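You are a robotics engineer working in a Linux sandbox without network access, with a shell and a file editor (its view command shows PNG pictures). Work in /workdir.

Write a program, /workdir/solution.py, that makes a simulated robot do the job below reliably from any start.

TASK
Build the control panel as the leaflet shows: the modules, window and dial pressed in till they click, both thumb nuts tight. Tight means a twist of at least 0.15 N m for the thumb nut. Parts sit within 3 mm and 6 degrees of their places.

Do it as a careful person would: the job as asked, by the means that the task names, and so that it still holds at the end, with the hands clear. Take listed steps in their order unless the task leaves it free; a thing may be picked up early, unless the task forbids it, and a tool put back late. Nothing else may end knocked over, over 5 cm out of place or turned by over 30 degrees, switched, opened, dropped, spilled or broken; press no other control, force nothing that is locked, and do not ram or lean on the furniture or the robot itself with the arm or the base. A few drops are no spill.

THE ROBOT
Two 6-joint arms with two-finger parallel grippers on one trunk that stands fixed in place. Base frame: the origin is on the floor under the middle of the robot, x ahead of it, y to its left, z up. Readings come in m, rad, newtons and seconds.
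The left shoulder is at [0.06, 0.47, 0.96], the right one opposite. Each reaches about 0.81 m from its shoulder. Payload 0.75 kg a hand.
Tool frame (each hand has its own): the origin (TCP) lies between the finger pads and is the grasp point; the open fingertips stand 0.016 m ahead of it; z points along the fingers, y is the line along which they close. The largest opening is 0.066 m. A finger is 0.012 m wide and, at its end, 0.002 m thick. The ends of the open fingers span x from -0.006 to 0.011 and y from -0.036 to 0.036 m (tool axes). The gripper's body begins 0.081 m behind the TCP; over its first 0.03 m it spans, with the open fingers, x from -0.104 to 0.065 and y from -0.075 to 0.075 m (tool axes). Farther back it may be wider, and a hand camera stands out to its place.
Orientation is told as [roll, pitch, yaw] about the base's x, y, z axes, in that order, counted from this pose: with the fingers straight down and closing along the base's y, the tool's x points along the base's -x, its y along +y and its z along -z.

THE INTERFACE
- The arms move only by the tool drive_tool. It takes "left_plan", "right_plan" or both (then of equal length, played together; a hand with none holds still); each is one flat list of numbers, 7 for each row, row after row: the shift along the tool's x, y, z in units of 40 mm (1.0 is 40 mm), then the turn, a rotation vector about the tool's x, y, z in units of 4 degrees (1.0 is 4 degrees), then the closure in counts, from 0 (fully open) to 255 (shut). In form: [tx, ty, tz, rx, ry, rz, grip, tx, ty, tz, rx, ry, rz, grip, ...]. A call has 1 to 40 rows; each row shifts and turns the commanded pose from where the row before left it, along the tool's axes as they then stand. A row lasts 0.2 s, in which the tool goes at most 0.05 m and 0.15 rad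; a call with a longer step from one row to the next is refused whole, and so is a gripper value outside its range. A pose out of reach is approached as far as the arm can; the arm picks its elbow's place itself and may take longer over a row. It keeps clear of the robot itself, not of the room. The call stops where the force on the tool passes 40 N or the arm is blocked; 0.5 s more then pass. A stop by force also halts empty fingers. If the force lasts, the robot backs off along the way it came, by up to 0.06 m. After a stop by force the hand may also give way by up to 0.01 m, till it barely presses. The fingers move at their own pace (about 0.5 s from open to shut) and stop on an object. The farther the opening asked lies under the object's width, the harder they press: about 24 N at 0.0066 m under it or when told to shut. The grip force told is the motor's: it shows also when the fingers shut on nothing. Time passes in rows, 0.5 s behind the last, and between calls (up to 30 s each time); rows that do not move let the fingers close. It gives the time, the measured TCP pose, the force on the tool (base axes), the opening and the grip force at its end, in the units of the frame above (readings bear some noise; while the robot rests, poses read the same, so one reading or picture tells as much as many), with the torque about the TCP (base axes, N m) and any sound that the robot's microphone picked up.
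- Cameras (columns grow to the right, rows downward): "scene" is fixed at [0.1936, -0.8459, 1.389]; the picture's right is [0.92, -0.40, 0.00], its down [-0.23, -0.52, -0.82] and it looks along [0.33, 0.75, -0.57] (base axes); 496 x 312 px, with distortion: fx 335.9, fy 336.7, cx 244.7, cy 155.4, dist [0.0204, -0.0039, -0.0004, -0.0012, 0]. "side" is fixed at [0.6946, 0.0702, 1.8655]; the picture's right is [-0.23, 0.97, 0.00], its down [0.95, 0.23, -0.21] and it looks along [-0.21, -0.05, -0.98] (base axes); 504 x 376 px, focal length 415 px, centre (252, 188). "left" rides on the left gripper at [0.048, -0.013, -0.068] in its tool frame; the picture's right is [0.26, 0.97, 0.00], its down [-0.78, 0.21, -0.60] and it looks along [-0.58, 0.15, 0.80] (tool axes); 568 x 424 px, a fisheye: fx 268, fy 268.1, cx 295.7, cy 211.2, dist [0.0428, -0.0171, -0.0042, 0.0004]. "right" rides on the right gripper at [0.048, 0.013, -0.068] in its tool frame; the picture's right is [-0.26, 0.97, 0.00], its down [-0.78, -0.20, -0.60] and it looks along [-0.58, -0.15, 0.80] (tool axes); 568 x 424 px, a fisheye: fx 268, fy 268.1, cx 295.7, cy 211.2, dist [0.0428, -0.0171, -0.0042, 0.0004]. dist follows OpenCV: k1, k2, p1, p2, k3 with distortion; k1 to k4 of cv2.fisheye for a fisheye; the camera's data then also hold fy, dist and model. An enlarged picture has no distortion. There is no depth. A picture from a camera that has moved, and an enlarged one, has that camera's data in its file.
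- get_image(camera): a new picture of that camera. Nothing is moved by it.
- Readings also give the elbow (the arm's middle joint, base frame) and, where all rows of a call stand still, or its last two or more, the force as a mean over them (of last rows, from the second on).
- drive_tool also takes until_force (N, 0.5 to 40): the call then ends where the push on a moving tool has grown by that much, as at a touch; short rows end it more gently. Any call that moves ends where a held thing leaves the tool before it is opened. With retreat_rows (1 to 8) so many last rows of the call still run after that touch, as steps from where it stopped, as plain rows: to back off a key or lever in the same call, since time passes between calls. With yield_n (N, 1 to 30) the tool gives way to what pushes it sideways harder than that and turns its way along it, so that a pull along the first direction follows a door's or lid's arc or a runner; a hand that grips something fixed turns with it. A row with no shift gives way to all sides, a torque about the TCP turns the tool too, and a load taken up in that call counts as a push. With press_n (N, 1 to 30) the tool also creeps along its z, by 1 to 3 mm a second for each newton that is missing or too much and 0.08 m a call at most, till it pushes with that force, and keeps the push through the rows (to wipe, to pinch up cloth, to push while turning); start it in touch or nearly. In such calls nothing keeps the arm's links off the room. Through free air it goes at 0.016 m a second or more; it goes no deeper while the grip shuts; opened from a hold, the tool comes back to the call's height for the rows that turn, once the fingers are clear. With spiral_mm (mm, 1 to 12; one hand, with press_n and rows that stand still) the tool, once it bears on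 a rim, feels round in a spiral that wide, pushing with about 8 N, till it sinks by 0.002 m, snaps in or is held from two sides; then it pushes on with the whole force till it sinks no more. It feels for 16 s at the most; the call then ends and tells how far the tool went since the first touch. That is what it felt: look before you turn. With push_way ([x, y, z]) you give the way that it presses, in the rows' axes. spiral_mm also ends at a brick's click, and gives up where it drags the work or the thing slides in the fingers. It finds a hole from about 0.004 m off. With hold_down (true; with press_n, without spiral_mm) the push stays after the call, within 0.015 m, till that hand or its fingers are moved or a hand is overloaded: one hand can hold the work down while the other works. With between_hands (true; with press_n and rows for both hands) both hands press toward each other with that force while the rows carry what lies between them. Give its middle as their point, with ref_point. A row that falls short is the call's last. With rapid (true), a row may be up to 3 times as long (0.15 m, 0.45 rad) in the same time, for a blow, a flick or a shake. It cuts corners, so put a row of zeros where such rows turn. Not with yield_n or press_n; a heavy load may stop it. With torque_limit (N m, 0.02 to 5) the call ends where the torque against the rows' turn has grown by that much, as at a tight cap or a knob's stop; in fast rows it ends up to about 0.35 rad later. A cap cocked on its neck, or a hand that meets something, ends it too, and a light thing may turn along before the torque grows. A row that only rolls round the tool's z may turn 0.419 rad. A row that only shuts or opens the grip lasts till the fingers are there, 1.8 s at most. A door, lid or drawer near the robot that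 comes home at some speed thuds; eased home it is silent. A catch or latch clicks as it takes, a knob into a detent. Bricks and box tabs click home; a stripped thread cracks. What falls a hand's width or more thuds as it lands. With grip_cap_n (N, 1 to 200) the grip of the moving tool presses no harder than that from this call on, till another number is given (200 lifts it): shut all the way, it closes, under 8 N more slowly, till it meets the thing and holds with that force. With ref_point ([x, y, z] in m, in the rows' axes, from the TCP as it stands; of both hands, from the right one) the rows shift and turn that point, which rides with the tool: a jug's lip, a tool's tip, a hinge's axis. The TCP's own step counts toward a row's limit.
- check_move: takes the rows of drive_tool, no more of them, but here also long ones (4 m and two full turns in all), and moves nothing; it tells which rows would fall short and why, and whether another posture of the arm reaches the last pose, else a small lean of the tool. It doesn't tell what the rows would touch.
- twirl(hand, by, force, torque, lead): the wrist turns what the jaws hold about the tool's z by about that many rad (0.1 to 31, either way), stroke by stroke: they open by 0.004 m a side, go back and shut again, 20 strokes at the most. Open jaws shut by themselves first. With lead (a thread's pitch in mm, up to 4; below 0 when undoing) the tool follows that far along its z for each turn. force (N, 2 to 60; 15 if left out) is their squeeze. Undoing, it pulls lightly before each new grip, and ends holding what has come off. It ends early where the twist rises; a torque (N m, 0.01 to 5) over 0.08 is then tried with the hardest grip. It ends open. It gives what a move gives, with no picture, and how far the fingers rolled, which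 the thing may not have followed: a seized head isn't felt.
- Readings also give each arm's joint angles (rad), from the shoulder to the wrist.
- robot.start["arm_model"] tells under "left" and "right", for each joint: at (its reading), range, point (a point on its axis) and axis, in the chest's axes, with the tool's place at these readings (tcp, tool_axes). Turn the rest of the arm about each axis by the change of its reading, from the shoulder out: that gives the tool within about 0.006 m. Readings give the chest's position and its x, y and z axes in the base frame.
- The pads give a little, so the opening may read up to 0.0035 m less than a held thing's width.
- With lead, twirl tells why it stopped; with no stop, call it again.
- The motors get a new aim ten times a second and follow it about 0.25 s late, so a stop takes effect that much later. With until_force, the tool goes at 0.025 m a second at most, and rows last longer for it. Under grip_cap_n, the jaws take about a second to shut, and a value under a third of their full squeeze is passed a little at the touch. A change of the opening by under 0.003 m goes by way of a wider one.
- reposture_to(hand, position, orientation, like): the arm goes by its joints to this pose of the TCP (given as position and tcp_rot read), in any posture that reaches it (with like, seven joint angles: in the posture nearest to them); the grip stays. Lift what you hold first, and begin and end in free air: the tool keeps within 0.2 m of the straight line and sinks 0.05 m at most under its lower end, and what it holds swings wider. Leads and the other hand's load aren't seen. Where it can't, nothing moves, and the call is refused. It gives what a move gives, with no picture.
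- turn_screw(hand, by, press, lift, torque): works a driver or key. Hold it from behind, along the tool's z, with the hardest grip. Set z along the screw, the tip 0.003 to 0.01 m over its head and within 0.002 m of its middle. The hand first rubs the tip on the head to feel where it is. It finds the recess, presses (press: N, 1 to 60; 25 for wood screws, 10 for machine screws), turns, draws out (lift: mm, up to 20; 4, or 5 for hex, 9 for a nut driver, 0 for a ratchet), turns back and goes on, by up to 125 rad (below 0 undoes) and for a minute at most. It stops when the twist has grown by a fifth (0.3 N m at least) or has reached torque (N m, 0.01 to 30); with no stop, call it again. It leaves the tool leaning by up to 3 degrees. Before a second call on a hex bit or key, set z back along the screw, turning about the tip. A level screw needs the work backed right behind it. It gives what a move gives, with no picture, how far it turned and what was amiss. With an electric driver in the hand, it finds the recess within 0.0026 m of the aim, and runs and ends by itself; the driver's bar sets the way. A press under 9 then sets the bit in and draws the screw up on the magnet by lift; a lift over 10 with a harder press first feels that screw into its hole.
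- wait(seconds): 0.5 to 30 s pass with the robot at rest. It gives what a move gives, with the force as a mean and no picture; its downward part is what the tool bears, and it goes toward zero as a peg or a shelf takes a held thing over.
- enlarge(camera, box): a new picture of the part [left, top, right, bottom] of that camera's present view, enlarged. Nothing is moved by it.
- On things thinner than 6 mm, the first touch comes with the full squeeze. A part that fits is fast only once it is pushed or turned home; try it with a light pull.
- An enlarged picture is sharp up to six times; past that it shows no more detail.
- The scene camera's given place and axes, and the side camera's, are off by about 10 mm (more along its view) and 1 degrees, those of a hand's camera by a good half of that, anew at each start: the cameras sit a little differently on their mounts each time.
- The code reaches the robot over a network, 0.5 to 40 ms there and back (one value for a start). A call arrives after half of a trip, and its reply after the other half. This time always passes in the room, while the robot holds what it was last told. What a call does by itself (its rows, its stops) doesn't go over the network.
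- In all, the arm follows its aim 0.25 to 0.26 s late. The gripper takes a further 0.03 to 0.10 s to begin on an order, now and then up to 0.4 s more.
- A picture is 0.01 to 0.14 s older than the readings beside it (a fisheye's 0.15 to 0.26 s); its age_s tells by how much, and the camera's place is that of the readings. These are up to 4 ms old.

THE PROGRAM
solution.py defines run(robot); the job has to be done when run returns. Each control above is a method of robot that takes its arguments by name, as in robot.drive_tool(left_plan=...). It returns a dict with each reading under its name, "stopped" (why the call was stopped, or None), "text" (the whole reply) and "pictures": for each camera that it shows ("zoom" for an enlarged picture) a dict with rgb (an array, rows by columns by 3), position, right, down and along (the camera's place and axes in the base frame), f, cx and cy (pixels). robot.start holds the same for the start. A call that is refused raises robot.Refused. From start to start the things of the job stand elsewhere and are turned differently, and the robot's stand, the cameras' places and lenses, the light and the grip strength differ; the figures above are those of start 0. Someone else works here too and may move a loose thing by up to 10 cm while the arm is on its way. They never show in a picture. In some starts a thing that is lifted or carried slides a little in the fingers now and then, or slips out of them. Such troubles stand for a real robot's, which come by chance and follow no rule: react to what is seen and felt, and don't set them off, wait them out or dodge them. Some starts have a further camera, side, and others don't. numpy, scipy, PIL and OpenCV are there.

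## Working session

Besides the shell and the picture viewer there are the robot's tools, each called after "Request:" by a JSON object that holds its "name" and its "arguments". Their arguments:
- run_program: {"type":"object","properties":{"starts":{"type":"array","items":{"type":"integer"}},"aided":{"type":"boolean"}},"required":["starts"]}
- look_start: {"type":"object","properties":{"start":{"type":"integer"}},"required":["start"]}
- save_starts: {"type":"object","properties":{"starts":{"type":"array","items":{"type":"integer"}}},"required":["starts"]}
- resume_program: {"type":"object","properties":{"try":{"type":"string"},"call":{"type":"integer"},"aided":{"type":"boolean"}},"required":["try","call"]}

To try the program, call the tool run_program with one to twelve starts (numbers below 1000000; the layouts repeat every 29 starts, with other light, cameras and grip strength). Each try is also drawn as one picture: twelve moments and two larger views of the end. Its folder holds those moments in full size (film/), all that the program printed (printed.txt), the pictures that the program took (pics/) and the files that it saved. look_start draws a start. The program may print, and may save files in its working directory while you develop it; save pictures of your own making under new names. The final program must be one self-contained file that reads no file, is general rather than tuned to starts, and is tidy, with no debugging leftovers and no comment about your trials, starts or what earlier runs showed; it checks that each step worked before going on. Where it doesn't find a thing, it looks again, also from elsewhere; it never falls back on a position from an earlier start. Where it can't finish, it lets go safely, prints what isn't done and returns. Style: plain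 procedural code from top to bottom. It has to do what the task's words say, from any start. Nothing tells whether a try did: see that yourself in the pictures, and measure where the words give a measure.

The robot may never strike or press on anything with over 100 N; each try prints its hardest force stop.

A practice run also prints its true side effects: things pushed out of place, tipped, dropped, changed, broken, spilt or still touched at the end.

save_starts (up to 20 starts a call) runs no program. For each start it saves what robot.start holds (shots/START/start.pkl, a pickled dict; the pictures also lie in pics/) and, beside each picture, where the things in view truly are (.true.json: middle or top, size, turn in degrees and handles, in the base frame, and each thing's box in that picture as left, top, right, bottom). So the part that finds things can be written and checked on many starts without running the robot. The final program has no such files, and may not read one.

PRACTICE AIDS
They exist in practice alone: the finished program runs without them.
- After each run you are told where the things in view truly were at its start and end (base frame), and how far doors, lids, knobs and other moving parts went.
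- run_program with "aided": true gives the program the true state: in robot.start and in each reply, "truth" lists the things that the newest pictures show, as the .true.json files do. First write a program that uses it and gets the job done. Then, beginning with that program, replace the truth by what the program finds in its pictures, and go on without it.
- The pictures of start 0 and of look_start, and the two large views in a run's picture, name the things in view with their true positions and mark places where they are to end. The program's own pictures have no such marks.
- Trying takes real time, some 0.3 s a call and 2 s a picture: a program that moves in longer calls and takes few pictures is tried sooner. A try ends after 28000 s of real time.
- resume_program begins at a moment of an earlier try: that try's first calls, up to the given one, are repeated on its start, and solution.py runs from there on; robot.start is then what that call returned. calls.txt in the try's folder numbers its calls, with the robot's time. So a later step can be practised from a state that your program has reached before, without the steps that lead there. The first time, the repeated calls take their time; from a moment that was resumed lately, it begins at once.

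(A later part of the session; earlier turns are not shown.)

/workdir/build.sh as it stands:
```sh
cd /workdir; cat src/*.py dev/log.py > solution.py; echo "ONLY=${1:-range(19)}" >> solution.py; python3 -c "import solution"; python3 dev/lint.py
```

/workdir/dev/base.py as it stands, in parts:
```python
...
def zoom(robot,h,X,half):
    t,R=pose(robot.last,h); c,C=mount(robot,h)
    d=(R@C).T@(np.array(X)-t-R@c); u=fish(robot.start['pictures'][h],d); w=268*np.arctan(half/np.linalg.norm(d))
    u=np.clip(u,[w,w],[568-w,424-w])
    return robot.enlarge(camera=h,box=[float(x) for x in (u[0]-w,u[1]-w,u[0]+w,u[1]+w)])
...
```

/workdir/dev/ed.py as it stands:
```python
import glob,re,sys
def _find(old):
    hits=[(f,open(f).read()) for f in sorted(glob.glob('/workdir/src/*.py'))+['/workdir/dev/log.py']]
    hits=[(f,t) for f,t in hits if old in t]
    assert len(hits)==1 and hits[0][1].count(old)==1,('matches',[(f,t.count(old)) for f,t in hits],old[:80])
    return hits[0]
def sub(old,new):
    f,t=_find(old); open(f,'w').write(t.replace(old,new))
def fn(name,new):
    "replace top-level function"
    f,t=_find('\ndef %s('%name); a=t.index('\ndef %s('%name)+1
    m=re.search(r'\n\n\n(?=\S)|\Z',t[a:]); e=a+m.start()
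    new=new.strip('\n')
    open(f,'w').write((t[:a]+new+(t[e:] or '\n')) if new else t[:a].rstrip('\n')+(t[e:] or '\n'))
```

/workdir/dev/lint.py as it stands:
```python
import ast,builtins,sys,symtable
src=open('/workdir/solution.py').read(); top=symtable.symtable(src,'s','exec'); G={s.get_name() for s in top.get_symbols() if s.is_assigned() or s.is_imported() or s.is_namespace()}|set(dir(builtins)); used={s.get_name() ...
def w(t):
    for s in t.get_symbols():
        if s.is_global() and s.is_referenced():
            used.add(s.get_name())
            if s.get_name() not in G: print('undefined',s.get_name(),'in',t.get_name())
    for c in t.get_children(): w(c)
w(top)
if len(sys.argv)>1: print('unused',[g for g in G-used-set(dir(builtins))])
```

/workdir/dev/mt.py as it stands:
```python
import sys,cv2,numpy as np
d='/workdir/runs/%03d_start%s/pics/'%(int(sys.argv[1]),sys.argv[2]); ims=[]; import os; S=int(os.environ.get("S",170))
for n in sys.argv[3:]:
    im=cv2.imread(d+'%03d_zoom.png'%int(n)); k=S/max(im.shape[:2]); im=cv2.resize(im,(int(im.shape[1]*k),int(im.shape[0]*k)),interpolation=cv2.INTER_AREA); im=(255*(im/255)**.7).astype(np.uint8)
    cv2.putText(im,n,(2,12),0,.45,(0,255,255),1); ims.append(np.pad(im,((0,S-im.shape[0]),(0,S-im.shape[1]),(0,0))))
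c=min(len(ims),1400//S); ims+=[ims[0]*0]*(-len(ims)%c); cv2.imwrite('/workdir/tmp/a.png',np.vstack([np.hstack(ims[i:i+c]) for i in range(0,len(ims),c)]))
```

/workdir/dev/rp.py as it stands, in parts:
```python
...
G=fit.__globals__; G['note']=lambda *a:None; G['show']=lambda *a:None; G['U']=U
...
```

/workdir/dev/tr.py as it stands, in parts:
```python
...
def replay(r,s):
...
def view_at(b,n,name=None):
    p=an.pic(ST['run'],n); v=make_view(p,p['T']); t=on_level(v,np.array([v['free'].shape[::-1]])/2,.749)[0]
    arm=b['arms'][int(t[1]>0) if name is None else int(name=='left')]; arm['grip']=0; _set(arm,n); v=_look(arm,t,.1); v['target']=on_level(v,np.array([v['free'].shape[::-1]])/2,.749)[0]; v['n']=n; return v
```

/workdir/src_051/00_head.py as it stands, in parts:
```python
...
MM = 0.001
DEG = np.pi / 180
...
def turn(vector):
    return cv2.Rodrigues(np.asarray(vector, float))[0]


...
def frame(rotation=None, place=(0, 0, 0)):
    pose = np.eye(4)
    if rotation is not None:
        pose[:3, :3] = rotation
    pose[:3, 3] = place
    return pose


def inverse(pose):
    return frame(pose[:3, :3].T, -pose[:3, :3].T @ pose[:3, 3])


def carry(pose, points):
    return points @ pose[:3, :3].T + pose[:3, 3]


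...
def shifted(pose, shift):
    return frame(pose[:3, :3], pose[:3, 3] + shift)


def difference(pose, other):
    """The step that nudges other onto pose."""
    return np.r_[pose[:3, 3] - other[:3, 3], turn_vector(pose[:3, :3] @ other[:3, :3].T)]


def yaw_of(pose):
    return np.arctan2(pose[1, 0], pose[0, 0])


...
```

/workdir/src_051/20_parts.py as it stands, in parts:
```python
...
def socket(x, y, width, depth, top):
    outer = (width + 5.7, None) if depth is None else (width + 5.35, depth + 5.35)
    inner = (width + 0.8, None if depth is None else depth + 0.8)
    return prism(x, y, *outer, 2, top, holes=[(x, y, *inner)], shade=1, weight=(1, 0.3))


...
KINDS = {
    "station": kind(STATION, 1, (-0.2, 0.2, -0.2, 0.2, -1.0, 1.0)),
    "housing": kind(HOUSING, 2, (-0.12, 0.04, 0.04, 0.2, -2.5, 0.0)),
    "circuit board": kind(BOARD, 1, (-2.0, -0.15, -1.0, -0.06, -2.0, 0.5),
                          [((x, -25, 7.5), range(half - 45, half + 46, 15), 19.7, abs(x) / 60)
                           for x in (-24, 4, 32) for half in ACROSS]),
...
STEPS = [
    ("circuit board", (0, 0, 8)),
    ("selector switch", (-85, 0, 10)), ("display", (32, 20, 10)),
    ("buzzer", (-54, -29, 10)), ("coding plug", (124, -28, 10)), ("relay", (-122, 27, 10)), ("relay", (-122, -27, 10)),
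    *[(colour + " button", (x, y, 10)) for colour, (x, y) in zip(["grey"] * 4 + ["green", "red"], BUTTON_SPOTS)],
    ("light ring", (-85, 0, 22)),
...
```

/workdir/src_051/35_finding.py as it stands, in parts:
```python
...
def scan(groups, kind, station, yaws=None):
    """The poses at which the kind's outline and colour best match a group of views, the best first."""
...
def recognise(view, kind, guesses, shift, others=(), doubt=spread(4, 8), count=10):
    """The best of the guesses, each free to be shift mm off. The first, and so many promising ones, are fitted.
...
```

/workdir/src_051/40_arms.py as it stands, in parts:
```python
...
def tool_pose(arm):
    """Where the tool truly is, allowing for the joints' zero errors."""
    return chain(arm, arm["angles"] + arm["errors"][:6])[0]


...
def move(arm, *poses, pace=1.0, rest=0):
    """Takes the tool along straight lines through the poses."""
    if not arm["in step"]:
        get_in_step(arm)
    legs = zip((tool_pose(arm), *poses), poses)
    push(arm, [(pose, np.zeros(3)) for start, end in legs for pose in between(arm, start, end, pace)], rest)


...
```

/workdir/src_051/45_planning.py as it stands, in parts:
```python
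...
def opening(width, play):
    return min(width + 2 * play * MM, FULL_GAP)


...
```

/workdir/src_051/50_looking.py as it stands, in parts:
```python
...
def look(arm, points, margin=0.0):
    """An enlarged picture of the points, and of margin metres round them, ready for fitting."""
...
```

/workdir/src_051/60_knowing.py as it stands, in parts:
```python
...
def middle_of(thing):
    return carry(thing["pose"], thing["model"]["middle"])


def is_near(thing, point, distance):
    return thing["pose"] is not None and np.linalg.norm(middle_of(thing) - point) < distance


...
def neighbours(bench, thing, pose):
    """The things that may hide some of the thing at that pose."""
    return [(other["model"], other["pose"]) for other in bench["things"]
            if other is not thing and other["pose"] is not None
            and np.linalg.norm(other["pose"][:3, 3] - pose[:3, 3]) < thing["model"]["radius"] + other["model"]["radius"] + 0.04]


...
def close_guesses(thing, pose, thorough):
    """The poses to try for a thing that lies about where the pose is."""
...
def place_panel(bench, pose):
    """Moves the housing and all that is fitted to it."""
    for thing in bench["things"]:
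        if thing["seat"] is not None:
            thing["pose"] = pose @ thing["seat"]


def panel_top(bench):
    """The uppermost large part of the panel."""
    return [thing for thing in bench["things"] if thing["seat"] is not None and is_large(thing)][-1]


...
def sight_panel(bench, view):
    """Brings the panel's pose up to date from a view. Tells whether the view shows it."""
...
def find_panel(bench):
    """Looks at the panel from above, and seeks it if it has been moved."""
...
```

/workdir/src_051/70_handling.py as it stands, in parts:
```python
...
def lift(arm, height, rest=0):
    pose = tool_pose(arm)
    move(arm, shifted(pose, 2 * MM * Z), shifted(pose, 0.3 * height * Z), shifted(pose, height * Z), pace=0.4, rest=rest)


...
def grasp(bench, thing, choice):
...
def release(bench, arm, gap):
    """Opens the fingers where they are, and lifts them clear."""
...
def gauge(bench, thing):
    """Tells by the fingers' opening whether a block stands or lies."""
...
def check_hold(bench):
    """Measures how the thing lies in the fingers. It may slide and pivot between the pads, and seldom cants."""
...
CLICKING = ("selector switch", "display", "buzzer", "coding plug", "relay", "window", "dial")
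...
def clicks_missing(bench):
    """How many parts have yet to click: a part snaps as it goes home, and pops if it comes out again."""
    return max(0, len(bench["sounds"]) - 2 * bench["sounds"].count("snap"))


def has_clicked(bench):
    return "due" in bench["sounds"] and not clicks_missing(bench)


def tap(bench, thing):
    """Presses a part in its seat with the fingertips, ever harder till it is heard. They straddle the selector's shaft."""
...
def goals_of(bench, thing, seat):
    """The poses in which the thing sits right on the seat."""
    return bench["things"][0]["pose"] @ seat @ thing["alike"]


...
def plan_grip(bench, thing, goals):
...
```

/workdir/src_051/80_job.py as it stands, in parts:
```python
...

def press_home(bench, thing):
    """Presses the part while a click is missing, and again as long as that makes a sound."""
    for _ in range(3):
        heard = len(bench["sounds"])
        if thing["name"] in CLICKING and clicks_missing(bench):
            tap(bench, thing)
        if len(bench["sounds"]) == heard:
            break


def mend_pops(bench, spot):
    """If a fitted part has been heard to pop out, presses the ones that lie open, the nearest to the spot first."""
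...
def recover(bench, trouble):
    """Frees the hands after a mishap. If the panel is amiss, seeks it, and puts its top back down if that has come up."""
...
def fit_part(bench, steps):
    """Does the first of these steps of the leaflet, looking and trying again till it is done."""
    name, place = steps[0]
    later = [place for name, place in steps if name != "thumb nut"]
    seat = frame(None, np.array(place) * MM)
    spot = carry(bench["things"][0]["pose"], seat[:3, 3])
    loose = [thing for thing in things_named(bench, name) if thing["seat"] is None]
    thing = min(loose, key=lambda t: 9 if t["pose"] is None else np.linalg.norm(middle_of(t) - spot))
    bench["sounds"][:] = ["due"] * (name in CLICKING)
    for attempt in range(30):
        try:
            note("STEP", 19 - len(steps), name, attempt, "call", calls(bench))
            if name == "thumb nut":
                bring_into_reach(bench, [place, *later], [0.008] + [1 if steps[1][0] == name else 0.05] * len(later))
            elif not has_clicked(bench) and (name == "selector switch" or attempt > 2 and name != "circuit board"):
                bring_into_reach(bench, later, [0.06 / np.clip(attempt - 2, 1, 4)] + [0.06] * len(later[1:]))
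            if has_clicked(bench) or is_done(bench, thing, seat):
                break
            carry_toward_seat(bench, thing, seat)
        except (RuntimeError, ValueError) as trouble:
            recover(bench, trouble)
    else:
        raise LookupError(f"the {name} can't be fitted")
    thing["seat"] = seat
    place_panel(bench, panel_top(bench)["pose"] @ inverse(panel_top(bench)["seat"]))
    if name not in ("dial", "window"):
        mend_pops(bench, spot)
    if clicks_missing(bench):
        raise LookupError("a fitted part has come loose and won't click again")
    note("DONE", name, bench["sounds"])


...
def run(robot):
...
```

View /workdir/tmp/a.png

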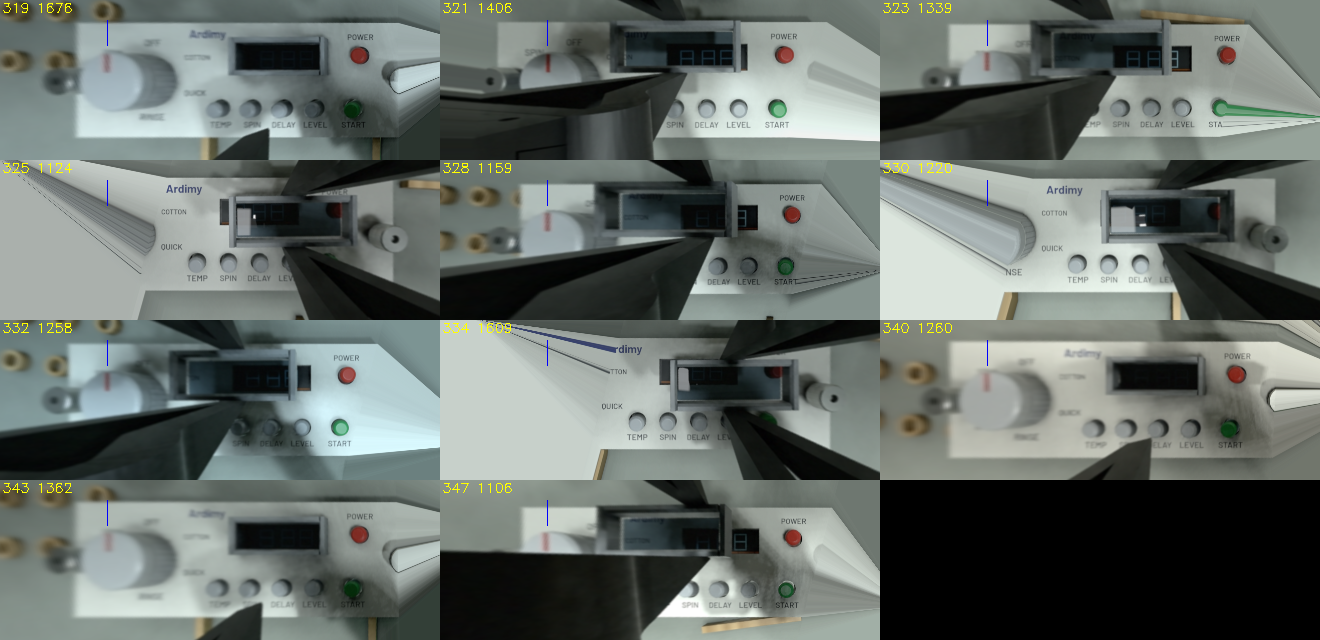

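```bash
cd /workdir; sed -n '44,60p;82,420p' src/70_handling.py | grep -v "^ *note(\|^ *show("
```

```text
def relax(arm, rest=0):
    """Leaves the tool where it is, each joint's command in the middle of its play."""
    drive(arm, [arm["angles"] + play_of(arm, tool_pose(arm)).mean(0)], rest)


def lift(arm, height, rest=0):
    pose = tool_pose(arm)
    move(arm, shifted(pose, 2 * MM * Z), shifted(pose, 0.3 * height * Z), shifted(pose, height * Z), pace=0.4, rest=rest)


def lift_off(arm):
    """Takes the load off the fingertips by the shoulder alone, so that they don't scrape."""
    lag = arm["lag"].copy()
    lag[1] = play_of(arm, tool_pose(arm))[0, 1] - 0.008
    drive(arm, [arm["angles"] + lag])


def grasp(bench, thing, choice):
    arm = choice["arm"]
    reach_for(bench, thing, choice)
    set_gap(arm, 0)
    drive(arm, [], 3)
    if not choice["width"] - 4 * MM < arm["gap"] < choice["width"] + 6 * MM:
        release(bench, arm, choice["gap"])
        raise RuntimeError(f"the fingers missed the {thing['name']}")


def release(bench, arm, gap):
    """Opens the fingers where they are, and lifts them clear."""
    hold, bench["hold"] = bench["hold"], None
    relax(arm)
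    if hold:
        hold["thing"]["pose"] = tool_pose(arm) @ inverse(hold["grip"])
    set_gap(arm, gap)
    drive(arm, [], 3)
    lift(arm, 0.035)


def gauge(bench, thing):
    """Tells by the fingers' opening whether a block stands or lies."""
    side = BLOCKS.index(thing["name"])
    thing["pose"] = min((tipped(thing, thing["pose"], angle) for angle in (0, 90)), key=lambda pose: abs(pose[2, side]))
    target = dict(thing, pinches=thing["pinches"][side::2])
    choice = best_grip(bench, target, np.zeros((2, 1)), danger_zones(height_map(bench, [thing])))
    if choice["cost"] < 15:
        grasp(bench, thing, choice)
        misses = np.abs(thing["model"]["size"] - choice["arm"]["gap"] - PADS_GIVE)
        release(bench, choice["arm"], choice["gap"])
        if misses[2] < misses[side]:
            thing["pose"] = tipped(thing, thing["pose"], -90)


def check_hold(bench):
    """Measures how the thing lies in the fingers. It may slide and pivot between the pads, and seldom cants."""
    hold = bench["hold"]
    arm, thing = hold["arm"], hold["thing"]
    if arm["gap"] < hold["width"] - 4 * MM:
        raise RuntimeError(f"the {thing['name']} has slipped out of the fingers")
    pad = carry(tool_pose(arm), PAD)
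    target = pad if is_large(thing) else carry(tool_pose(arm) @ inverse(hold["grip"]), thing["model"]["middle"])
    view = look(arm, target, min(thing["model"]["radius"], 0.1) + 0.012)
    tool, score, pose = tool_pose(arm), -1, None
    axes = np.kron(np.eye(2), tool[:3, :3])
    for enough, most_pitch, most_cant in ((0.72, 5, 0), (0.66, 50, 0), (0, 45, 30)):
        angles = sorted(np.mgrid[-most_cant:most_cant + 1:5, -most_pitch:most_pitch + 1:5, :1].reshape(3, -1).T * DEG,
                        key=np.linalg.norm)
        guesses = [tool @ pivoted(angle) @ inverse(hold["grip"]) for angle in angles]
        doubt = spread(4, 8) if most_cant or is_large(thing) else spread([4, 1, 4], [0.7, 5, 0.7])
        result = recognise(view, thing, guesses, 4 + most_pitch / 10, (), axes @ doubt @ axes.T)
        if result[0] > score + 0.07:
            score, pose = result
        if score > enough:
            break
    if score < (0.6 if is_large(thing) else 0.42):
        raise RuntimeError(f"the {thing['name']} can't be made out between the fingers")
    thing["pose"], hold["grip"] = pose, inverse(pose) @ tool


def set_down(bench, pose):
    """Puts the held thing down at about that pose."""
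    hold = bench["hold"]
    arm, tool = hold["arm"], pose @ hold["grip"]
    move(arm, shifted(tool, 8 * MM * Z), shifted(tool, 4 * MM * Z), shifted(tool, -MM * Z), pace=0.15, rest=1)
    for _ in range(3):
        before = tool_pose(arm)
        move(arm, shifted(before, -3 * MM * Z))
        if before[2, 3] - tool_pose(arm)[2, 3] < 1.2 * MM:
            break
    release(bench, arm, opening(hold["width"], 7))


def let_go(bench):
    """Ends a try that went wrong: puts down what is held, and lifts the hands clear."""
    hold = bench["hold"]
    if hold:
        arm, thing = hold["arm"], hold["thing"]
        thing["pose"] = tool_pose(arm) @ inverse(hold["grip"])
        try:
            relax(arm, rest=2)
            if arm["gap"] > 3 * MM:
                pose = best_stopover(bench, hold)[1]
                travel(bench, arm, shifted(pose @ hold["grip"], 0.02 * Z))
                set_down(bench, pose)
            else:
                middle = middle_of(thing)
                thing["pose"] = resting(thing["model"], thing["pose"][:3, :3], middle, height_map(bench, [thing])[cells(middle)])
        except RuntimeError:
            release(bench, arm, opening(hold["width"], 5))
        bench["hold"] = None
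    for arm in bench["arms"]:
        if tool_pose(arm)[2, 3] < bench["station"][2, 3] + 0.06:
            lift(arm, 0.04)


# ---------------------------------------------------------------- fitting parts to their seats

# How far above its seat a part first meets the socket or the peg that it goes into or over, in mm.
ENTRY = {"circuit board": 22, "selector switch": 4.7, "display": 4.7, "buzzer": 3.9, "coding plug": 4.7, "relay": 4.7,
         "grey button": 9.9, "green button": 9.9, "red button": 9.9, "light ring": 24, "fascia": 15, "thumb nut": 12,
         "dial": 12, "window": 3, "switch with its ring": 23}
ON_SHAFT = ("light ring", "dial")
# The parts that are let go so many mm above their seats, to slide down by themselves.
LET_GO = {"light ring": 19.5, "thumb nut": 6.5}
# Where a small part is tried on its seat after each look, in mm toward the shoulder and sideways.
TRIES = [[(0, 0), (1.7, 0), (-1.7, 0)], [(0, 0), (0.8, 1.7), (0.8, -1.7), (3.3, 0)],
         [(-1, 1.7), (-1, -1.7), (-3.3, 0), (2.6, 1.7), (2.6, -1.7)]]
CLICKING = ("selector switch", "display", "buzzer", "coding plug", "relay", "window", "dial")


def height_over(hold, goal):
    """How far the held thing is above the goal, in mm."""
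    return ((tool_pose(hold["arm"]) @ inverse(hold["grip"]))[2, 3] - goal[2, 3]) / MM


def sink(bench, goal, tool, enough):
    """Lowers the part bit by bit to enough mm over the goal, wriggling it where it is held up. Gives the height reached."""
    hold = bench["hold"]
    arm, name = hold["arm"], hold["thing"]["name"]
    step, radius, load, patience = ((3, 1.2, 1, 3) if is_large(hold["thing"]) else
                                    (1.2, 0, 0, 0) if name in ON_SHAFT else (1.8, 0.8, 1.1, 3))
    height, held_up, stalls = height_over(hold, goal), 0, 0
    while height > enough and stalls <= patience and not has_clicked(bench):
        tool = frame(tool[:3, :3], np.where([height < ENTRY[name] - 2] * 2 + [True], tool_pose(arm)[:3, 3], tool[:3, 3]))
        if stalls:
            angles = np.linspace(0, 2 * np.pi, 4 + 2 * stalls)
            push(arm, [(shifted(tool, (radius * stalls * way - step * Z) * MM), stalls * (0.2 * way - load * Z))
                       for way in [*np.c_[np.cos(angles), np.sin(angles), 0 * angles], np.zeros(3)]], 1)
        else:
            miss = 0.8 * difference(tool, tool_pose(arm)) * (height > ENTRY[name] - 0.5)
            steer(arm, miss[:3] - step * MM * Z, miss[5])
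        before, height = height, height_over(hold, goal)
        held_up = max(held_up + 0.8 * step - (before - height), 0)
        stalls = stalls + 1 if before - height < 0.6 and held_up > np.clip(height - ENTRY[name] + 1.5, 2, 4) else 0
    return height


def feel_in(bench, goal, tries, enough):
    """Tries the part on its seat here and there, till it goes in, and lowers it to enough mm over the goal."""
    hold = bench["hold"]
    arm, name, large = hold["arm"], hold["thing"]["name"], is_large(hold["thing"])
    inward = toward_shoulder(arm, goal[:3, 3])
    hover = ENTRY[name] + (4.5 if large else 2.8 if name in ON_SHAFT else 2.5)
    for k, (x, y) in enumerate(tries):
        tool = shifted(goal @ hold["grip"], (x * inward + y * np.cross(Z, inward) + hover * Z) * MM)
        if k:
            lift_off(arm)
            lift(arm, (max(hover - height_over(hold, goal), 3) + 3) * MM)
        elif name == "circuit board":
            approach(arm, shifted(tool, 16 * MM * Z), 1.2)
        approach(arm, tool, 0.7, 200 * large)
        height = sink(bench, goal, tool, enough)
        if height <= max(enough, 0.4 * ENTRY[name], 1.75) or has_clicked(bench):
            return True
    return False


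def slip_on_shaft(bench, goal):
    """Lets the dial go right over the shaft's tip, since any side force would lever the selector switch out."""
    hold = bench["hold"]
    arm = hold["arm"]
    tool = aim = shifted(goal @ hold["grip"], (ENTRY["dial"] + 2) * MM * Z)
    for tolerance in np.linspace(0.5, 1.1, 16) * MM:
        ease_down(arm, aim)
        if "pop" in bench["sounds"]:
            raise RuntimeError("the selector switch has come loose")
        miss = difference(tool, tool_pose(arm))
        if np.hypot(*miss[:2]) < tolerance and miss[2] > -2.5 * tolerance:
            set_gap(arm, opening(hold["width"], 3))
            drive(arm, [], 2)
            return True
        aim = nudged(aim, 0.25 * miss)
        move(arm, shifted(tool_pose(arm), (miss[2] + 9 * MM) * Z))
    return False


def clicks_missing(bench):
    """How many parts have yet to click: a part snaps as it goes home, and pops if it comes out again."""
    return max(0, len(bench["sounds"]) - 2 * bench["sounds"].count("snap"))


def has_clicked(bench):
    return "due" in bench["sounds"] and not clicks_missing(bench)


def tap(bench, thing):
    """Presses a part in its seat with the fingertips, ever harder till it is heard. They straddle the selector's shaft."""
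    straddling = thing["model"] is SELECTOR
    ring = [ring for ring in things_named(bench, "light ring") if straddling and is_near(ring, middle_of(thing), 0.01)]
    top = (12 + 10 * len(ring)) * MM if straddling else thing["model"]["size"][2]
    target = dict(thing, pinches=[((0, 0, top / MM + 4), ANY_WAY, 9 * straddling, 0)], failed=[])
    choice = best_grip(bench, target, np.zeros((2, 1)), danger_zones(height_map(bench, [thing, *ring])))
    if choice["cost"] >= 80:
        raise RuntimeError(f"there is no way to press the {thing['name']}")
    arm, reach = choice["arm"], choice["reach"]
    # The soft arm pushes outward as it pushes down, so its way slants inward.
    way = (0.35 * toward_shoulder(arm, middle_of(thing)) - Z) * MM
    lowest = carry(reach, np.array([4 - np.clip(50 * reach[2, 0], -5, 5), 0, 15]) * MM)
    reach = shifted(reach, top * Z - lowest - 7 * way @ thing["pose"][:3, :3])
    heard = len(bench["sounds"])
    reach_for(bench, thing, dict(choice, reach=reach, gap=18 * MM * straddling))
    push(arm, [(shifted(tool_pose(arm), 1.5 * way), np.zeros(3))])
    step = np.linalg.solve(chain(arm, arm["angles"])[1], np.r_[way, 0, 0, 0])
    for size in [0.8] * 16 + [2] * 5:
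        if len(bench["sounds"]) == heard:
            drive(arm, [arm["angles"] + arm["lag"] + size * step])
    lift_off(arm)
    lift(arm, 0.035)


def goals_of(bench, thing, seat):
    """The poses in which the thing sits right on the seat."""
    return bench["things"][0]["pose"] @ seat @ thing["alike"]


def hover_over(thing, goal, grip, height=32):
    """The tool's pose so many mm over the seat's entry, drawn back till the camera sees the seat past the part."""
    tool = goal @ grip
    return shifted(tool, ((ENTRY[thing["name"]] + height) * Z - 0.4 * height * unit(tool[:3, 0] * [1, 1, 0])) * MM)


def take_aim(bench, seat, which):
    """Looks at the held part and past it at the panel. Gives the part's goal."""
    arm, thing = bench["hold"]["arm"], bench["hold"]["thing"]
    check_hold(bench)
    if not is_large(thing) and not sight_panel(bench, look(arm, goals_of(bench, thing, seat)[0][:3, 3], 0.11)):
        raise RuntimeError("the panel isn't where it was")
    return goals_of(bench, thing, seat)[which]


def put_in_seat(bench, seat, which):
    """Brings the held part into its seat, and presses it home."""
    hold = bench["hold"]
    arm, thing = hold["arm"], hold["thing"]
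    name = thing["name"]
    for attempt, tries in enumerate(TRIES[1:2] if is_large(thing) else TRIES):
        over = hover_over(thing, goals_of(bench, thing, seat)[which], hold["grip"])
        if attempt:
            lift(arm, 0.015)
            move(arm, over, rest=2)
        else:
            travel(bench, arm, over)
        goal = take_aim(bench, seat, which)
        if slip_on_shaft(bench, goal) if name == "dial" else feel_in(bench, goal, tries, LET_GO.get(name, 0.5)):
            break
        truth(arm, name)
    else:
        raise RuntimeError(f"the {name} doesn't go into its seat")
    release(bench, arm, opening(hold["width"], 3))
    if name in ON_SHAFT:
        thing["pose"] = goal
    truth(arm, name)


def bear_down(bench, thing, seat):
    """Grips a large part that is held up on the posts, and wriggles it down."""
    choice = best_grip(bench, thing, np.zeros((2, 1)), danger_zones(height_map(bench)))
    if choice["cost"] < 80:
        grasp(bench, thing, choice)
        bench["hold"] = dict(choice, thing=thing, stops=[])
        try:
            sink(bench, levelled(bench, thing["pose"], seat), tool_pose(choice["arm"]), 0.5)
        finally:
            release(bench, choice["arm"], opening(choice["width"], 3))


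def is_on_panel(bench, thing, margin=0.018):
    return is_over(bench["things"][0], middle_of(thing), margin)


def plan_grip(bench, thing, goals):
    thing["origin"] = thing["pose"]
    choice, stops = plan_route(bench, thing, goals)
    if choice["cost"] >= 80:
        raise RuntimeError(f"there is no way to grip the {thing['name']}")
    return dict(choice, thing=thing, stops=stops)


def pick_up(bench, hold):
    """Grips and lifts the thing. The grip counts as failed till the thing has been put down well."""
    thing = hold["thing"]
    thing["failed"].append((thing["pose"] @ hold["reach"])[:3, :3])
    grasp(bench, thing, hold)
    thing["handled"], bench["hold"] = True, hold
    lift(hold["arm"], 0.03, 2)
    check_hold(bench)


def put_down(bench, pose):
    hold = bench["hold"]
    travel(bench, hold["arm"], shifted(pose @ hold["grip"], 0.02 * Z))
    check_hold(bench)
    set_down(bench, pose)
    hold["thing"]["failed"].pop()


def put_aside(bench, thing):
    """Takes the thing to a free place on the mat."""
    hold = plan_grip(bench, thing, thing["pose"][None])
    pick_up(bench, hold)
    put_down(bench, best_stopover(bench, hold)[1])


def carry_toward_seat(bench, thing, seat):
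    """Takes the part into its seat, or to the next stopover on the way."""
    on_mat = thing["pose"][2, 2] > 0.98 and abs(thing["pose"][2, 3] - bench["station"][2, 3]) < 2.5 * MM
    if thing["name"] in BLOCKS and (thing["handled"] or not on_mat):
        gauge(bench, thing)
    hold = plan_grip(bench, thing, goals_of(bench, thing, seat))
    arm, goal = hold["arm"], goals_of(bench, thing, seat)[0]
    hides_panel = is_large(thing) and is_on_panel(bench, thing)
    if is_large(thing) and not hides_panel and strain(arm, goal @ hold["grip"]) < 15:
        set_gap(arm, FULL_GAP)
        travel(bench, arm, hover_over(thing, goal, hold["grip"], 110))
        if not sight_panel(bench, look(arm, goal[:3, 3], 0.2)):
            find_panel(bench)
    pick_up(bench, hold)
    zones = danger_zones(height_map(bench, [thing]))
    (cost,), (which,) = seating_costs(arm, thing, goals_of(bench, thing, seat), hold["grip"][None], [hold["width"]], zones)
    detour, pose = best_stopover(bench, hold)
    if cost < detour + 1.5 and not hides_panel:
        put_in_seat(bench, seat, which)
        thing["failed"].pop()
    else:
```

```bash
cd /workdir; cat > dev/mc.py <<'E'
# mc.py RUN START t0 t1 : montage of zoom pics between robot times
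import sys,glob,os,subprocess
d='/workdir/runs/%03d_start%s/'%(int(sys.argv[1]),sys.argv[2])
P=sorted(int(os.path.basename(f).split('_')[0]) for f in glob.glob(d+'pics/*zoom.png'))
C=[l.split() for l in open(d+'calls.txt')]; C=[(int(c[0]),float(c[1])) for c in C if c[3]=='enlarge']
print(len(P),len(C)); sel=[(p,c) for p,c in zip(P,C) if float(sys.argv[3])<c[1]<float(sys.argv[4])]
print(' '.join('%d=c%d@%d'%(p,c[0],c[1]) for p,c in sel))
subprocess.run(['python3','/workdir/dev/mt.py',sys.argv[1],sys.argv[2]]+[str(p) for p,c in sel])
E
S=170 python3 dev/mc.py 51 362 480 790; grep -v "s drive_tool$\|s enlarge$\|reposture_to$" runs/051_start362/calls.txt | head
```

```text
332 332
327=c288@502 331=c291@535 334=c294@539 337=c297@544 340=c300@552 345=c305@558 349=c308@561 350=c309@562 367=c326@582 368=c327@583 371=c330@586 390=c348@606 393=c351@609 399=c357@617 402=c360@620 411=c368@628 414=c371@632 419=c376@638 422=c379@646 423=c380@646 436=c392@663 439=c395@669 444=c400@675 447=c403@681 455=c411@689 460=c415@697 471=c426@710 479=c434@719 482=c437@723 483=c438@723 503=c457@742 504=c458@743 507=c461@746 515=c469@756 522=c476@765 525=c479@767 526=c480@767 538=c491@782 541=c494@787
```

View /workdir/tmp/a.png

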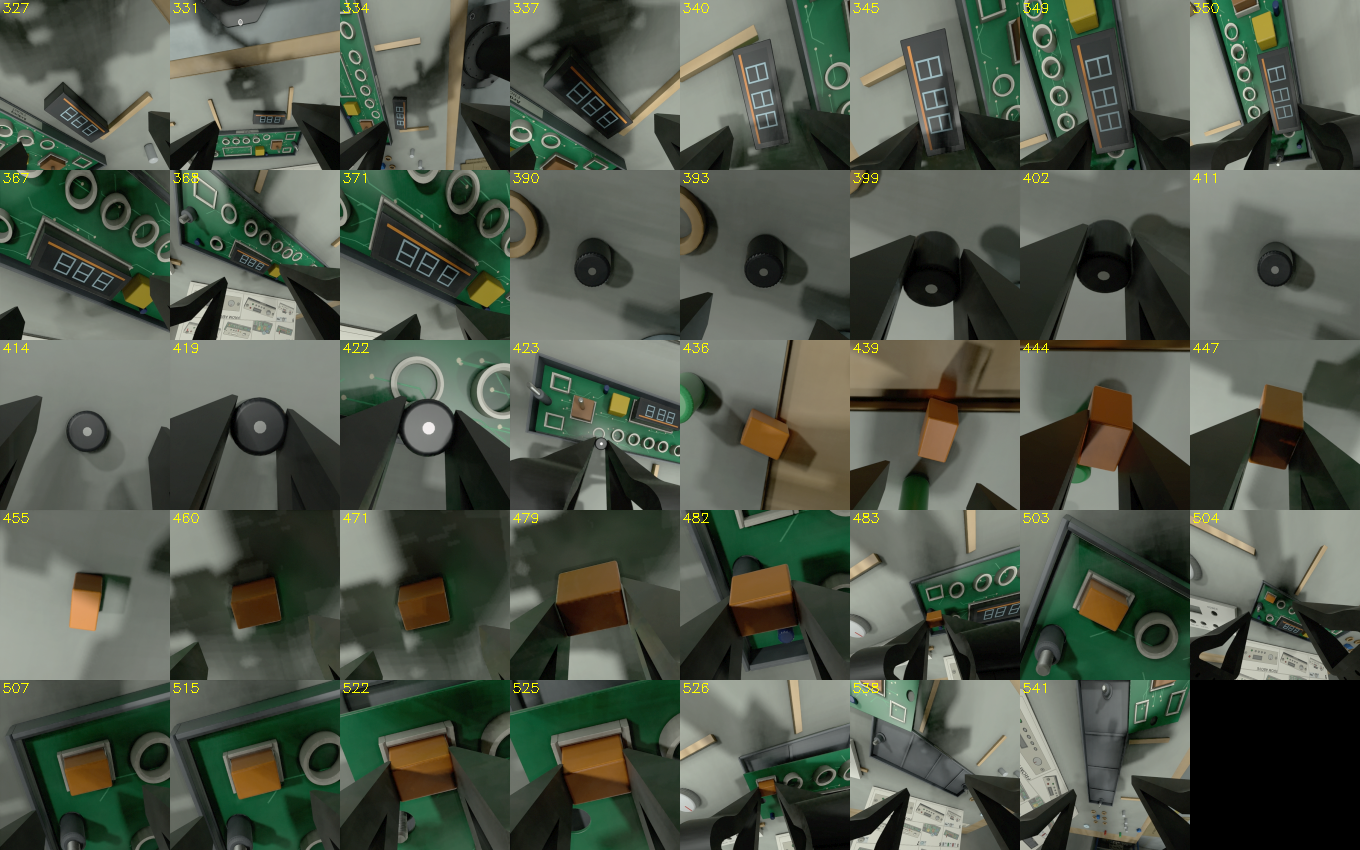

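```bash
cd /workdir; cat res.py; cat dev/log.py; cat dev/e24.py | head -30; grep -n "pick_up\|\"due\"" src/77_dial.py; python3 sh.py make_arm drive get_in_step take_readings; sed -n '455,480p' runs/051_start362/calls.txt | tr '\n' ';'
```

```text
# usage: res.py RUN START STATE dev/eNN.py -> debug solution.py + BLOB (pickled bench) + that experiment's run()
import sys,pickle,base64,numpy as np,os
os.system('sh /workdir/build.sh')
r,s,n=map(int,sys.argv[1:4]); b=pickle.load(open('/workdir/runs/%03d_start%d/state%04d.pkl'%(r,s,n),'rb'))
for a in b['arms']: a['lens']=dict(a['lens'],rgb=np.zeros((424,568,0)))
open('/workdir/solution.py','a').write('BLOB=%r\n'%base64.b64encode(pickle.dumps(b))+open(sys.argv[4]).read()); os.system('python3 /workdir/dev/lint.py')


import pickle, time, os
np.set_printoptions(precision=2,suppress=True,linewidth=200)
LOG=[]
class Log:
    def __init__(s,robot):
        s.r=robot; s.start=robot.start; s.Refused=robot.Refused; s.f=open('log.pkl','wb'); s.put('start',{},robot.start); s.last=robot.start; s.n=0; s.shown=0; LOG.append(s)
    def put(s,name,kw,r):
        q={k:(v if k!='pictures' else {c:{a:b for a,b in p.items() if a!='rgb'} for c,p in v.items()}) for k,v in r.items()}
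        pickle.dump((name,kw,q,time.time()),s.f); s.f.flush()
    def __getattr__(s,name):
        def f(**kw):
            r=getattr(s.r,name)(**kw); s.put(name,kw,r); s.n+=1
            if 'left_position' in r:
                s.last=r
                x=[l for l in r['text'].split('\n') if l.strip() and not l.startswith(('left_','right_','time','chest','left joints','right joints','stops so far'))]
                if x and name not in('enlarge','get_image'): note('   TEXT',' | '.join(x)[:400])
            return r
        return f
U=np.repeat([MM,DEG],3)
def note(*a): print(LOG[0].n,*[('%.2f'%x if isinstance(x,(float,np.floating)) else ' '.join(str(np.round(x,1)).split()) if isinstance(x,np.ndarray) else x) for x in a],file=open('notes.txt','a'))
def calls(bench):
    b=dict(bench,fixtures=None,arms=[dict(a,robot=None) for a in bench['arms']],things=[{k:v for k,v in t.items() if k not in KINDS[t['name']]} for t in bench['things']])
    pickle.dump(b,open('state%04d.pkl'%LOG[0].n,'wb'))
    return '%d t=%d cpu=%d'%(LOG[0].n,LOG[0].last['time'],time.process_time())
def show(view,model,pose,others,score):
    pickle.dump((LOG[0].n,[k for k in KINDS if KINDS[k]['model'] is model],pose,[([k for k in KINDS if KINDS[k]['model'] is m][0],p) for m,p in others],score),open('shown.pkl','ab'))
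    im=(255*(np.clip(view['smooth'],0,255)/255)**.7).astype(np.uint8)[...,::-1].copy()
    for u in outline(view,model,pose,others,limit=900)['pixels']: cv2.circle(im,tuple(int(x) for x in np.round(u*16)),12,(255,0,255),-1,cv2.LINE_AA,4)
    cv2.putText(im,'%d %.2f'%(LOG[0].n,score),(4,28),0,1,(0,255,255),2); cv2.imwrite('v%04d.jpg'%LOG[0].n,im)
def truth(arm,name):
    if 'truth' not in arm['robot'].start: return
    T=arm['robot'].get_image(camera='side' if 'side' in arm['robot'].start['pictures'] else 'scene')['truth']
    H=[t for t in T if t['name']=='panel housing']; C=[t for t in T if t['name'].replace('push ','').replace(' module','')==name]
    if H and C:
        H=H[0]; t=min(C,key=lambda t:np.linalg.norm(t['centre']-tool_pose(arm)[:3,3])); d=turn(-Z*H['yaw']*DEG)@(np.array(t['centre'])-H['centre'])
        note('   TRUE',name,d[:2]/MM,'foot',(t['foot_top_z'][0]-.749)/MM,'yaw',t['yaw']-H['yaw'],'tilt',t['tilt'],'housing',H['centre'][:2],H['yaw'])
def resume(robot,blob,n,aided):
    import base64
    b=pickle.loads(base64.b64decode(blob)); robot.n=n
    if aided: robot.start=dict(robot.start,truth=[],pictures={})
    for a in b['arms']: a['robot']=robot
    b['things']=[dict(KINDS[t['name']],**t) for t in b['things']]; K=b['station']
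    F=b['fixtures']=ground(K,MAP_SPOTS).astype(np.float32); stamp(F,STATION,K); stamp(F,LEAFLET,K@LEAFLET_STAND); robot.last={'time':0}
    return b
def run(robot):
    robot=Log(robot); bench=resume(robot,BLOB,1255,False); bench['sounds'][:]=[]
    for arm in bench['arms']:
        arm['waiting']=False; arm['sounds']=bench['sounds']; take_readings(arm,robot.start); arm['lag']=play_of(arm,tool_pose(arm)).mean(0); get_in_step(arm)
    dial=things_named(bench,'dial')[0]; find(bench,dial); bench['sounds'][:]=['due','snap','pop']
    try:
        clear_shaft(bench,dial); fit_part(bench,STEPS[17:]); fit_part(bench,STEPS[18:])
    except Exception:
        note(__import__('traceback').format_exc())
    calls(bench); print('done')
    for arm in bench['arms']: park(arm)
122:    bench["sounds"][:] = ["due"]
138:    pick_up(bench, dial_hold)
def make_arm(robot, name):
    model = robot.start["arm_model"][name]
    chest = frame(np.transpose(robot.start["chest axes"]), robot.start["chest position"])
    arm = {"robot": robot, "name": name, "grip": 0, "lag": np.zeros(6), "in step": False, "waiting": False, "sounds": [],
           "errors": np.zeros(12), "white": np.full(3, 4.8), "rack": frame(None, 9 * X),
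           "at": np.array(model["at"])[JOINTS], "points": carry(chest, np.array(model["point"])[JOINTS]),
           "axes": unit(np.array(model["axis"])[JOINTS] @ chest[:3, :3].T),
           "tool": chest @ frame(turn(turn_vector(np.transpose(model["tool_axes"]))), model["tcp"])}
    arm["shoulder"] = arm["points"][1]
    take_readings(arm, robot.start)
    arm["lens"] = robot.start["pictures"][name]
    arm["mount"] = inverse(arm["read"]) @ picture_pose(arm["lens"])
    return arm

def drive(arm, aims, rest=0, **options):
    """Commands the joint angles in aims one row each, then rests for so many rows."""
    last, plan = chain(arm, arm["angles"] + arm["lag"])[0], []
    for angles in aims:
        pose = chain(arm, angles)[0]
        step = inverse(last) @ pose
        shift, vector = step[:3, 3], turn_vector(step[:3, :3])
        count = int(max(np.linalg.norm(shift) / 0.049, np.linalg.norm(vector) / (0.44 if "rapid" in options else 0.148))) + 1
        for k in range(count):
            plan += [*(turn(-vector * k / count) @ shift / count / 0.04), *(vector / count / (4 * DEG)), arm["grip"]]
        last = pose
    plan += [0, 0, 0, 0, 0, 0, arm["grip"]] * rest
    aim = aims[-1] if len(aims) else arm["angles"] + arm["lag"]
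    for first in range(0, len(plan), 280):
        rows = [float(number) for number in plan[first:first + 280]]
        reply = arm["robot"].drive_tool(**{arm["name"] + "_plan": rows}, **options)
        take_readings(arm, reply)
        arm["lag"] = aim - arm["angles"]
        if reply["stopped"]:
            arm["lag"], arm["in step"] = np.zeros(6), False
            raise RuntimeError(reply["stopped"])
        if "out of reach" in reply["text"]:
            arm["lag"], arm["in step"] = np.clip(arm["lag"], *(LAG + 0.5 * LAG_BY_REACH)), False
            raise RuntimeError(f"the {arm['name']} arm falls short")
    return reply

def get_in_step(arm):
    """Commands outright the pose that the rows should add up to, since their sum drifts and a stop cuts it short."""
    aim = arm["angles"] + arm["lag"]
    pose = chain(arm, aim)[0]
    with suppress(arm["robot"].Refused):
        take_readings(arm, arm["robot"].reposture_to(
            hand=arm["name"], position=pose[:3, 3].tolist(), like=np.insert(aim, 2, 0).tolist(),
            orientation=Rotation.from_matrix(pose[:3, :3] @ TOOL_DOWN).as_euler("xyz").tolist()))
        arm["lag"], arm["in step"] = aim - arm["angles"], True

def take_readings(arm, reply):
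    name = arm["name"]
    rotation = Rotation.from_euler("xyz", reply[name + "_tcp_rot"]).as_matrix() @ TOOL_DOWN
    arm["read"] = frame(rotation, reply[name + "_position"])
    arm["angles"] = solve(arm, arm["read"], np.array(reply[name + "_joint angles"])[JOINTS])
    arm["gap"] = reply[name + "_finger_gap"]
    arm["sounds"] += re.findall("snap|pop", str(reply.get("heard")))

455 740.1 s reposture_to;456 742.7 s drive_tool;457 742.7 s enlarge;458 743.1 s enlarge;459 744.0 s reposture_to;460 746.5 s drive_tool;461 746.5 s enlarge;462 749.6 s drive_tool;463 750.9 s drive_tool;464 751.6 s drive_tool;465 752.7 s drive_tool;466 754.0 s drive_tool;467 755.0 s reposture_to;468 756.6 s drive_tool;469 756.6 s enlarge;470 759.2 s drive_tool;471 759.9 s drive_tool;472 760.6 s drive_tool;473 762.1 s drive_tool;474 763.5 s drive_tool;475 765.2 s drive_tool;476 765.2 s enlarge;477 766.1 s reposture_to;478 767.7 s drive_tool;479 767.7 s enlarge;480 767.8 s enlarge;
```

Request:
{"name": "save_starts", "arguments": {"starts": [362]}}

```text
shots/362: start.pkl, pics/000_scene.true.json, pics/000_right.true.json, pics/000_left.true.json, pics/000_side.true.json
```

```bash
cd /workdir/dev; python3 - <<'E'
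from ed import *
fn("pick_up",'''def pull_out(bench, hold):
    """Draws the gripped part out of its socket. If it has just clicked, or lifts the socket with it, it is left there."""
    arm, thing, start = hold["arm"], hold["thing"], tool_pose(hold["arm"])
    if not has_clicked(bench):
        lift(arm, 0.021, 2)
        if not has_clicked(bench) and sight_panel(bench, look(arm, middle_of(thing), 0.11)):
            return
        move(arm, shifted(start, 8 * MM * Z), shifted(start, MM * Z), pace=0.15, rest=1)
    release(bench, arm, opening(hold["width"], 3))
    press_home(bench, thing)
    raise RuntimeError(f"the {thing['name']} sticks fast in the panel")


def pick_up(bench, hold, in_socket=False):
    """Grips and lifts the thing. The grip counts as failed till the thing has been put down well."""
    thing = hold["thing"]
    thing["failed"].append((thing["pose"] @ hold["reach"])[:3, :3])
    grasp(bench, thing, hold)
    thing["handled"], bench["hold"] = True, hold
    if in_socket:
        pull_out(bench, hold)
    lift(hold["arm"], 0.012 if in_socket else 0.03, 2)
    check_hold(bench)
''')
sub('''        gauge(bench, thing)
    hold = plan_grip(''','''        gauge(bench, thing)
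    if has_clicked(bench):
        return
    hold = plan_grip(''')
sub('''            find_panel(bench)
    pick_up(bench, hold)
''','''            find_panel(bench)
    pick_up(bench, hold, thing["name"] in CLICKING and is_near(thing, carry(goal, thing["model"]["middle"]), 0.01))
''')
# press_home moves up, next to tap
import re
src='''def press_home(bench, thing):
    """Presses the part while a click is missing, and again as long as that makes a sound."""
    for _ in range(3):
        heard = len(bench["sounds"])
        if thing["name"] in CLICKING and clicks_missing(bench):
            tap(bench, thing)
        if len(bench["sounds"]) == heard:
            break


'''
sub(src,'')
sub('def goals_of(bench, thing, seat):',src+'def goals_of(bench, thing, seat):')
sub('''    bench["sounds"][:] = ["due"] * (name in CLICKING)
    for attempt''','''    bench["sounds"][:], reason = ["due"] * (name in CLICKING), "it doesn't go home"
    for attempt''')
sub('''        except (RuntimeError, ValueError) as trouble:
            recover(bench, trouble)
    else:
        raise LookupError(f"the {name} can't be fitted")''','''        except (RuntimeError, ValueError) as trouble:
            reason = str(trouble)
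            recover(bench, trouble)
    else:
        raise LookupError(f"the {name} can't be fitted ({reason})")''')
E
cd ..; sh build.sh; cat > tmp/q4.py <<'E'
import sys; sys.path.insert(0,'/workdir/dev')
from tr import *
b=replay(51,362)
for t in b['things']: print(t['name'], None if t['pose'] is None else middle_of(t)/MM, None if t['pose'] is None else round(yaw_of(t['pose'])/DEG))
T=b['things']; T[0]['seat']=np.eye(4)
for t,(n,p) in zip(T[1:5],STEPS[:4]): t['seat']=frame(None,np.array(p)*MM); print(t['name'],n)
place_panel(b,frame(turn(Z*-97*DEG),[.548,-.05,b['station'][2,3]]))
v=view_at(b,504,'right'); G['note']=print
top=panel_top(b)
for _,pose in scan([[v]],top,shifted(b['station'],top['seat'][2,3]*Z),np.arange(-120,-60,1.5)*DEG)[:4]:
    place_panel(b,pose@inverse(top['seat']))
    if sight_panel(b,v): break
print(T[0]['pose'][:3,3],yaw_of(T[0]['pose'])/DEG)
T[5]['pose']=T[0]['pose']@frame(None,np.array(STEPS[4][1])*MM); T[5]['handled']=True
for n in (503,507,515):
    v=view_at(b,n,'right'); s,p=recognise(v,T[5],close_guesses(T[5],T[5]['pose'],False),12,neighbours(b,T[5],T[5]['pose'])); print(n,s,min([difference(p@a,T[5]['pose'])/U for a in T[5]['alike']],key=lambda d:abs(d[5])))
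pickle.dump(dict(b,fixtures=None,arms=[dict(a,robot=None) for a in b['arms']],things=[{k:v for k,v in t.items() if k not in KINDS[t['name']]} for t in T]),open('/workdir/runs/051_start362/state0456.pkl','wb'))
E
time python3 tmp/q4.py | tail -14
```

```text
light ring [686.3 360.1 756.9] 0
fascia [ 639.1 -383.8  758. ] 95
thumb nut [ 411.1 -511.7  749.8] 5
thumb nut [ 413.7 -309.2  758.6] 6
dial [ 519.4 -331.3  761.8] 1
window None None
circuit board circuit board
selector switch selector switch
display display
buzzer buzzer
[ 0.5 -0.1  0.8] -97.0
503 0.6789252429664541 [  8.   17.7  18.   91.7 -15.4   5.3]
507 0.8834677561356267 [ 18.4   9.1  12.2  -9.2 -94.9  -0.7]
515 0.7165089478462395 [ 8.8  9.8  3.4 -2.9 -9.   0.2]
real	1m0.342s
user	0m59.556s
sys	0m0.386s
```

```bash
cd /workdir; S=140 python3 dev/mc.py 51 362 0 480 | cut -c1-1500
```

```text
332 332
7=c6@9 8=c7@9 11=c9@12 13=c11@15 15=c13@17 18=c15@20 20=c17@24 23=c19@27 25=c21@30 29=c24@40 30=c25@40 33=c27@43 35=c29@46 38=c31@48 40=c33@52 43=c35@56 45=c37@59 48=c39@63 52=c42@71 55=c45@74 59=c48@77 62=c51@80 66=c54@83 69=c57@86 74=c61@92 78=c64@95 81=c67@99 85=c70@101 88=c73@105 92=c76@108 96=c79@142 99=c82@145 103=c85@148 109=c90@154 114=c95@159 120=c100@166 125=c105@171 160=c136@204 163=c139@208 173=c148@221 178=c152@228 181=c155@234 186=c160@240 190=c163@245 191=c164@245 250=c218@320 251=c219@320 270=c237@344 271=c238@345 274=c241@348 287=c253@360 290=c256@364 294=c260@370 298=c263@375 306=c271@386 311=c275@396 315=c279@401 319=c282@433 323=c285@468
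```

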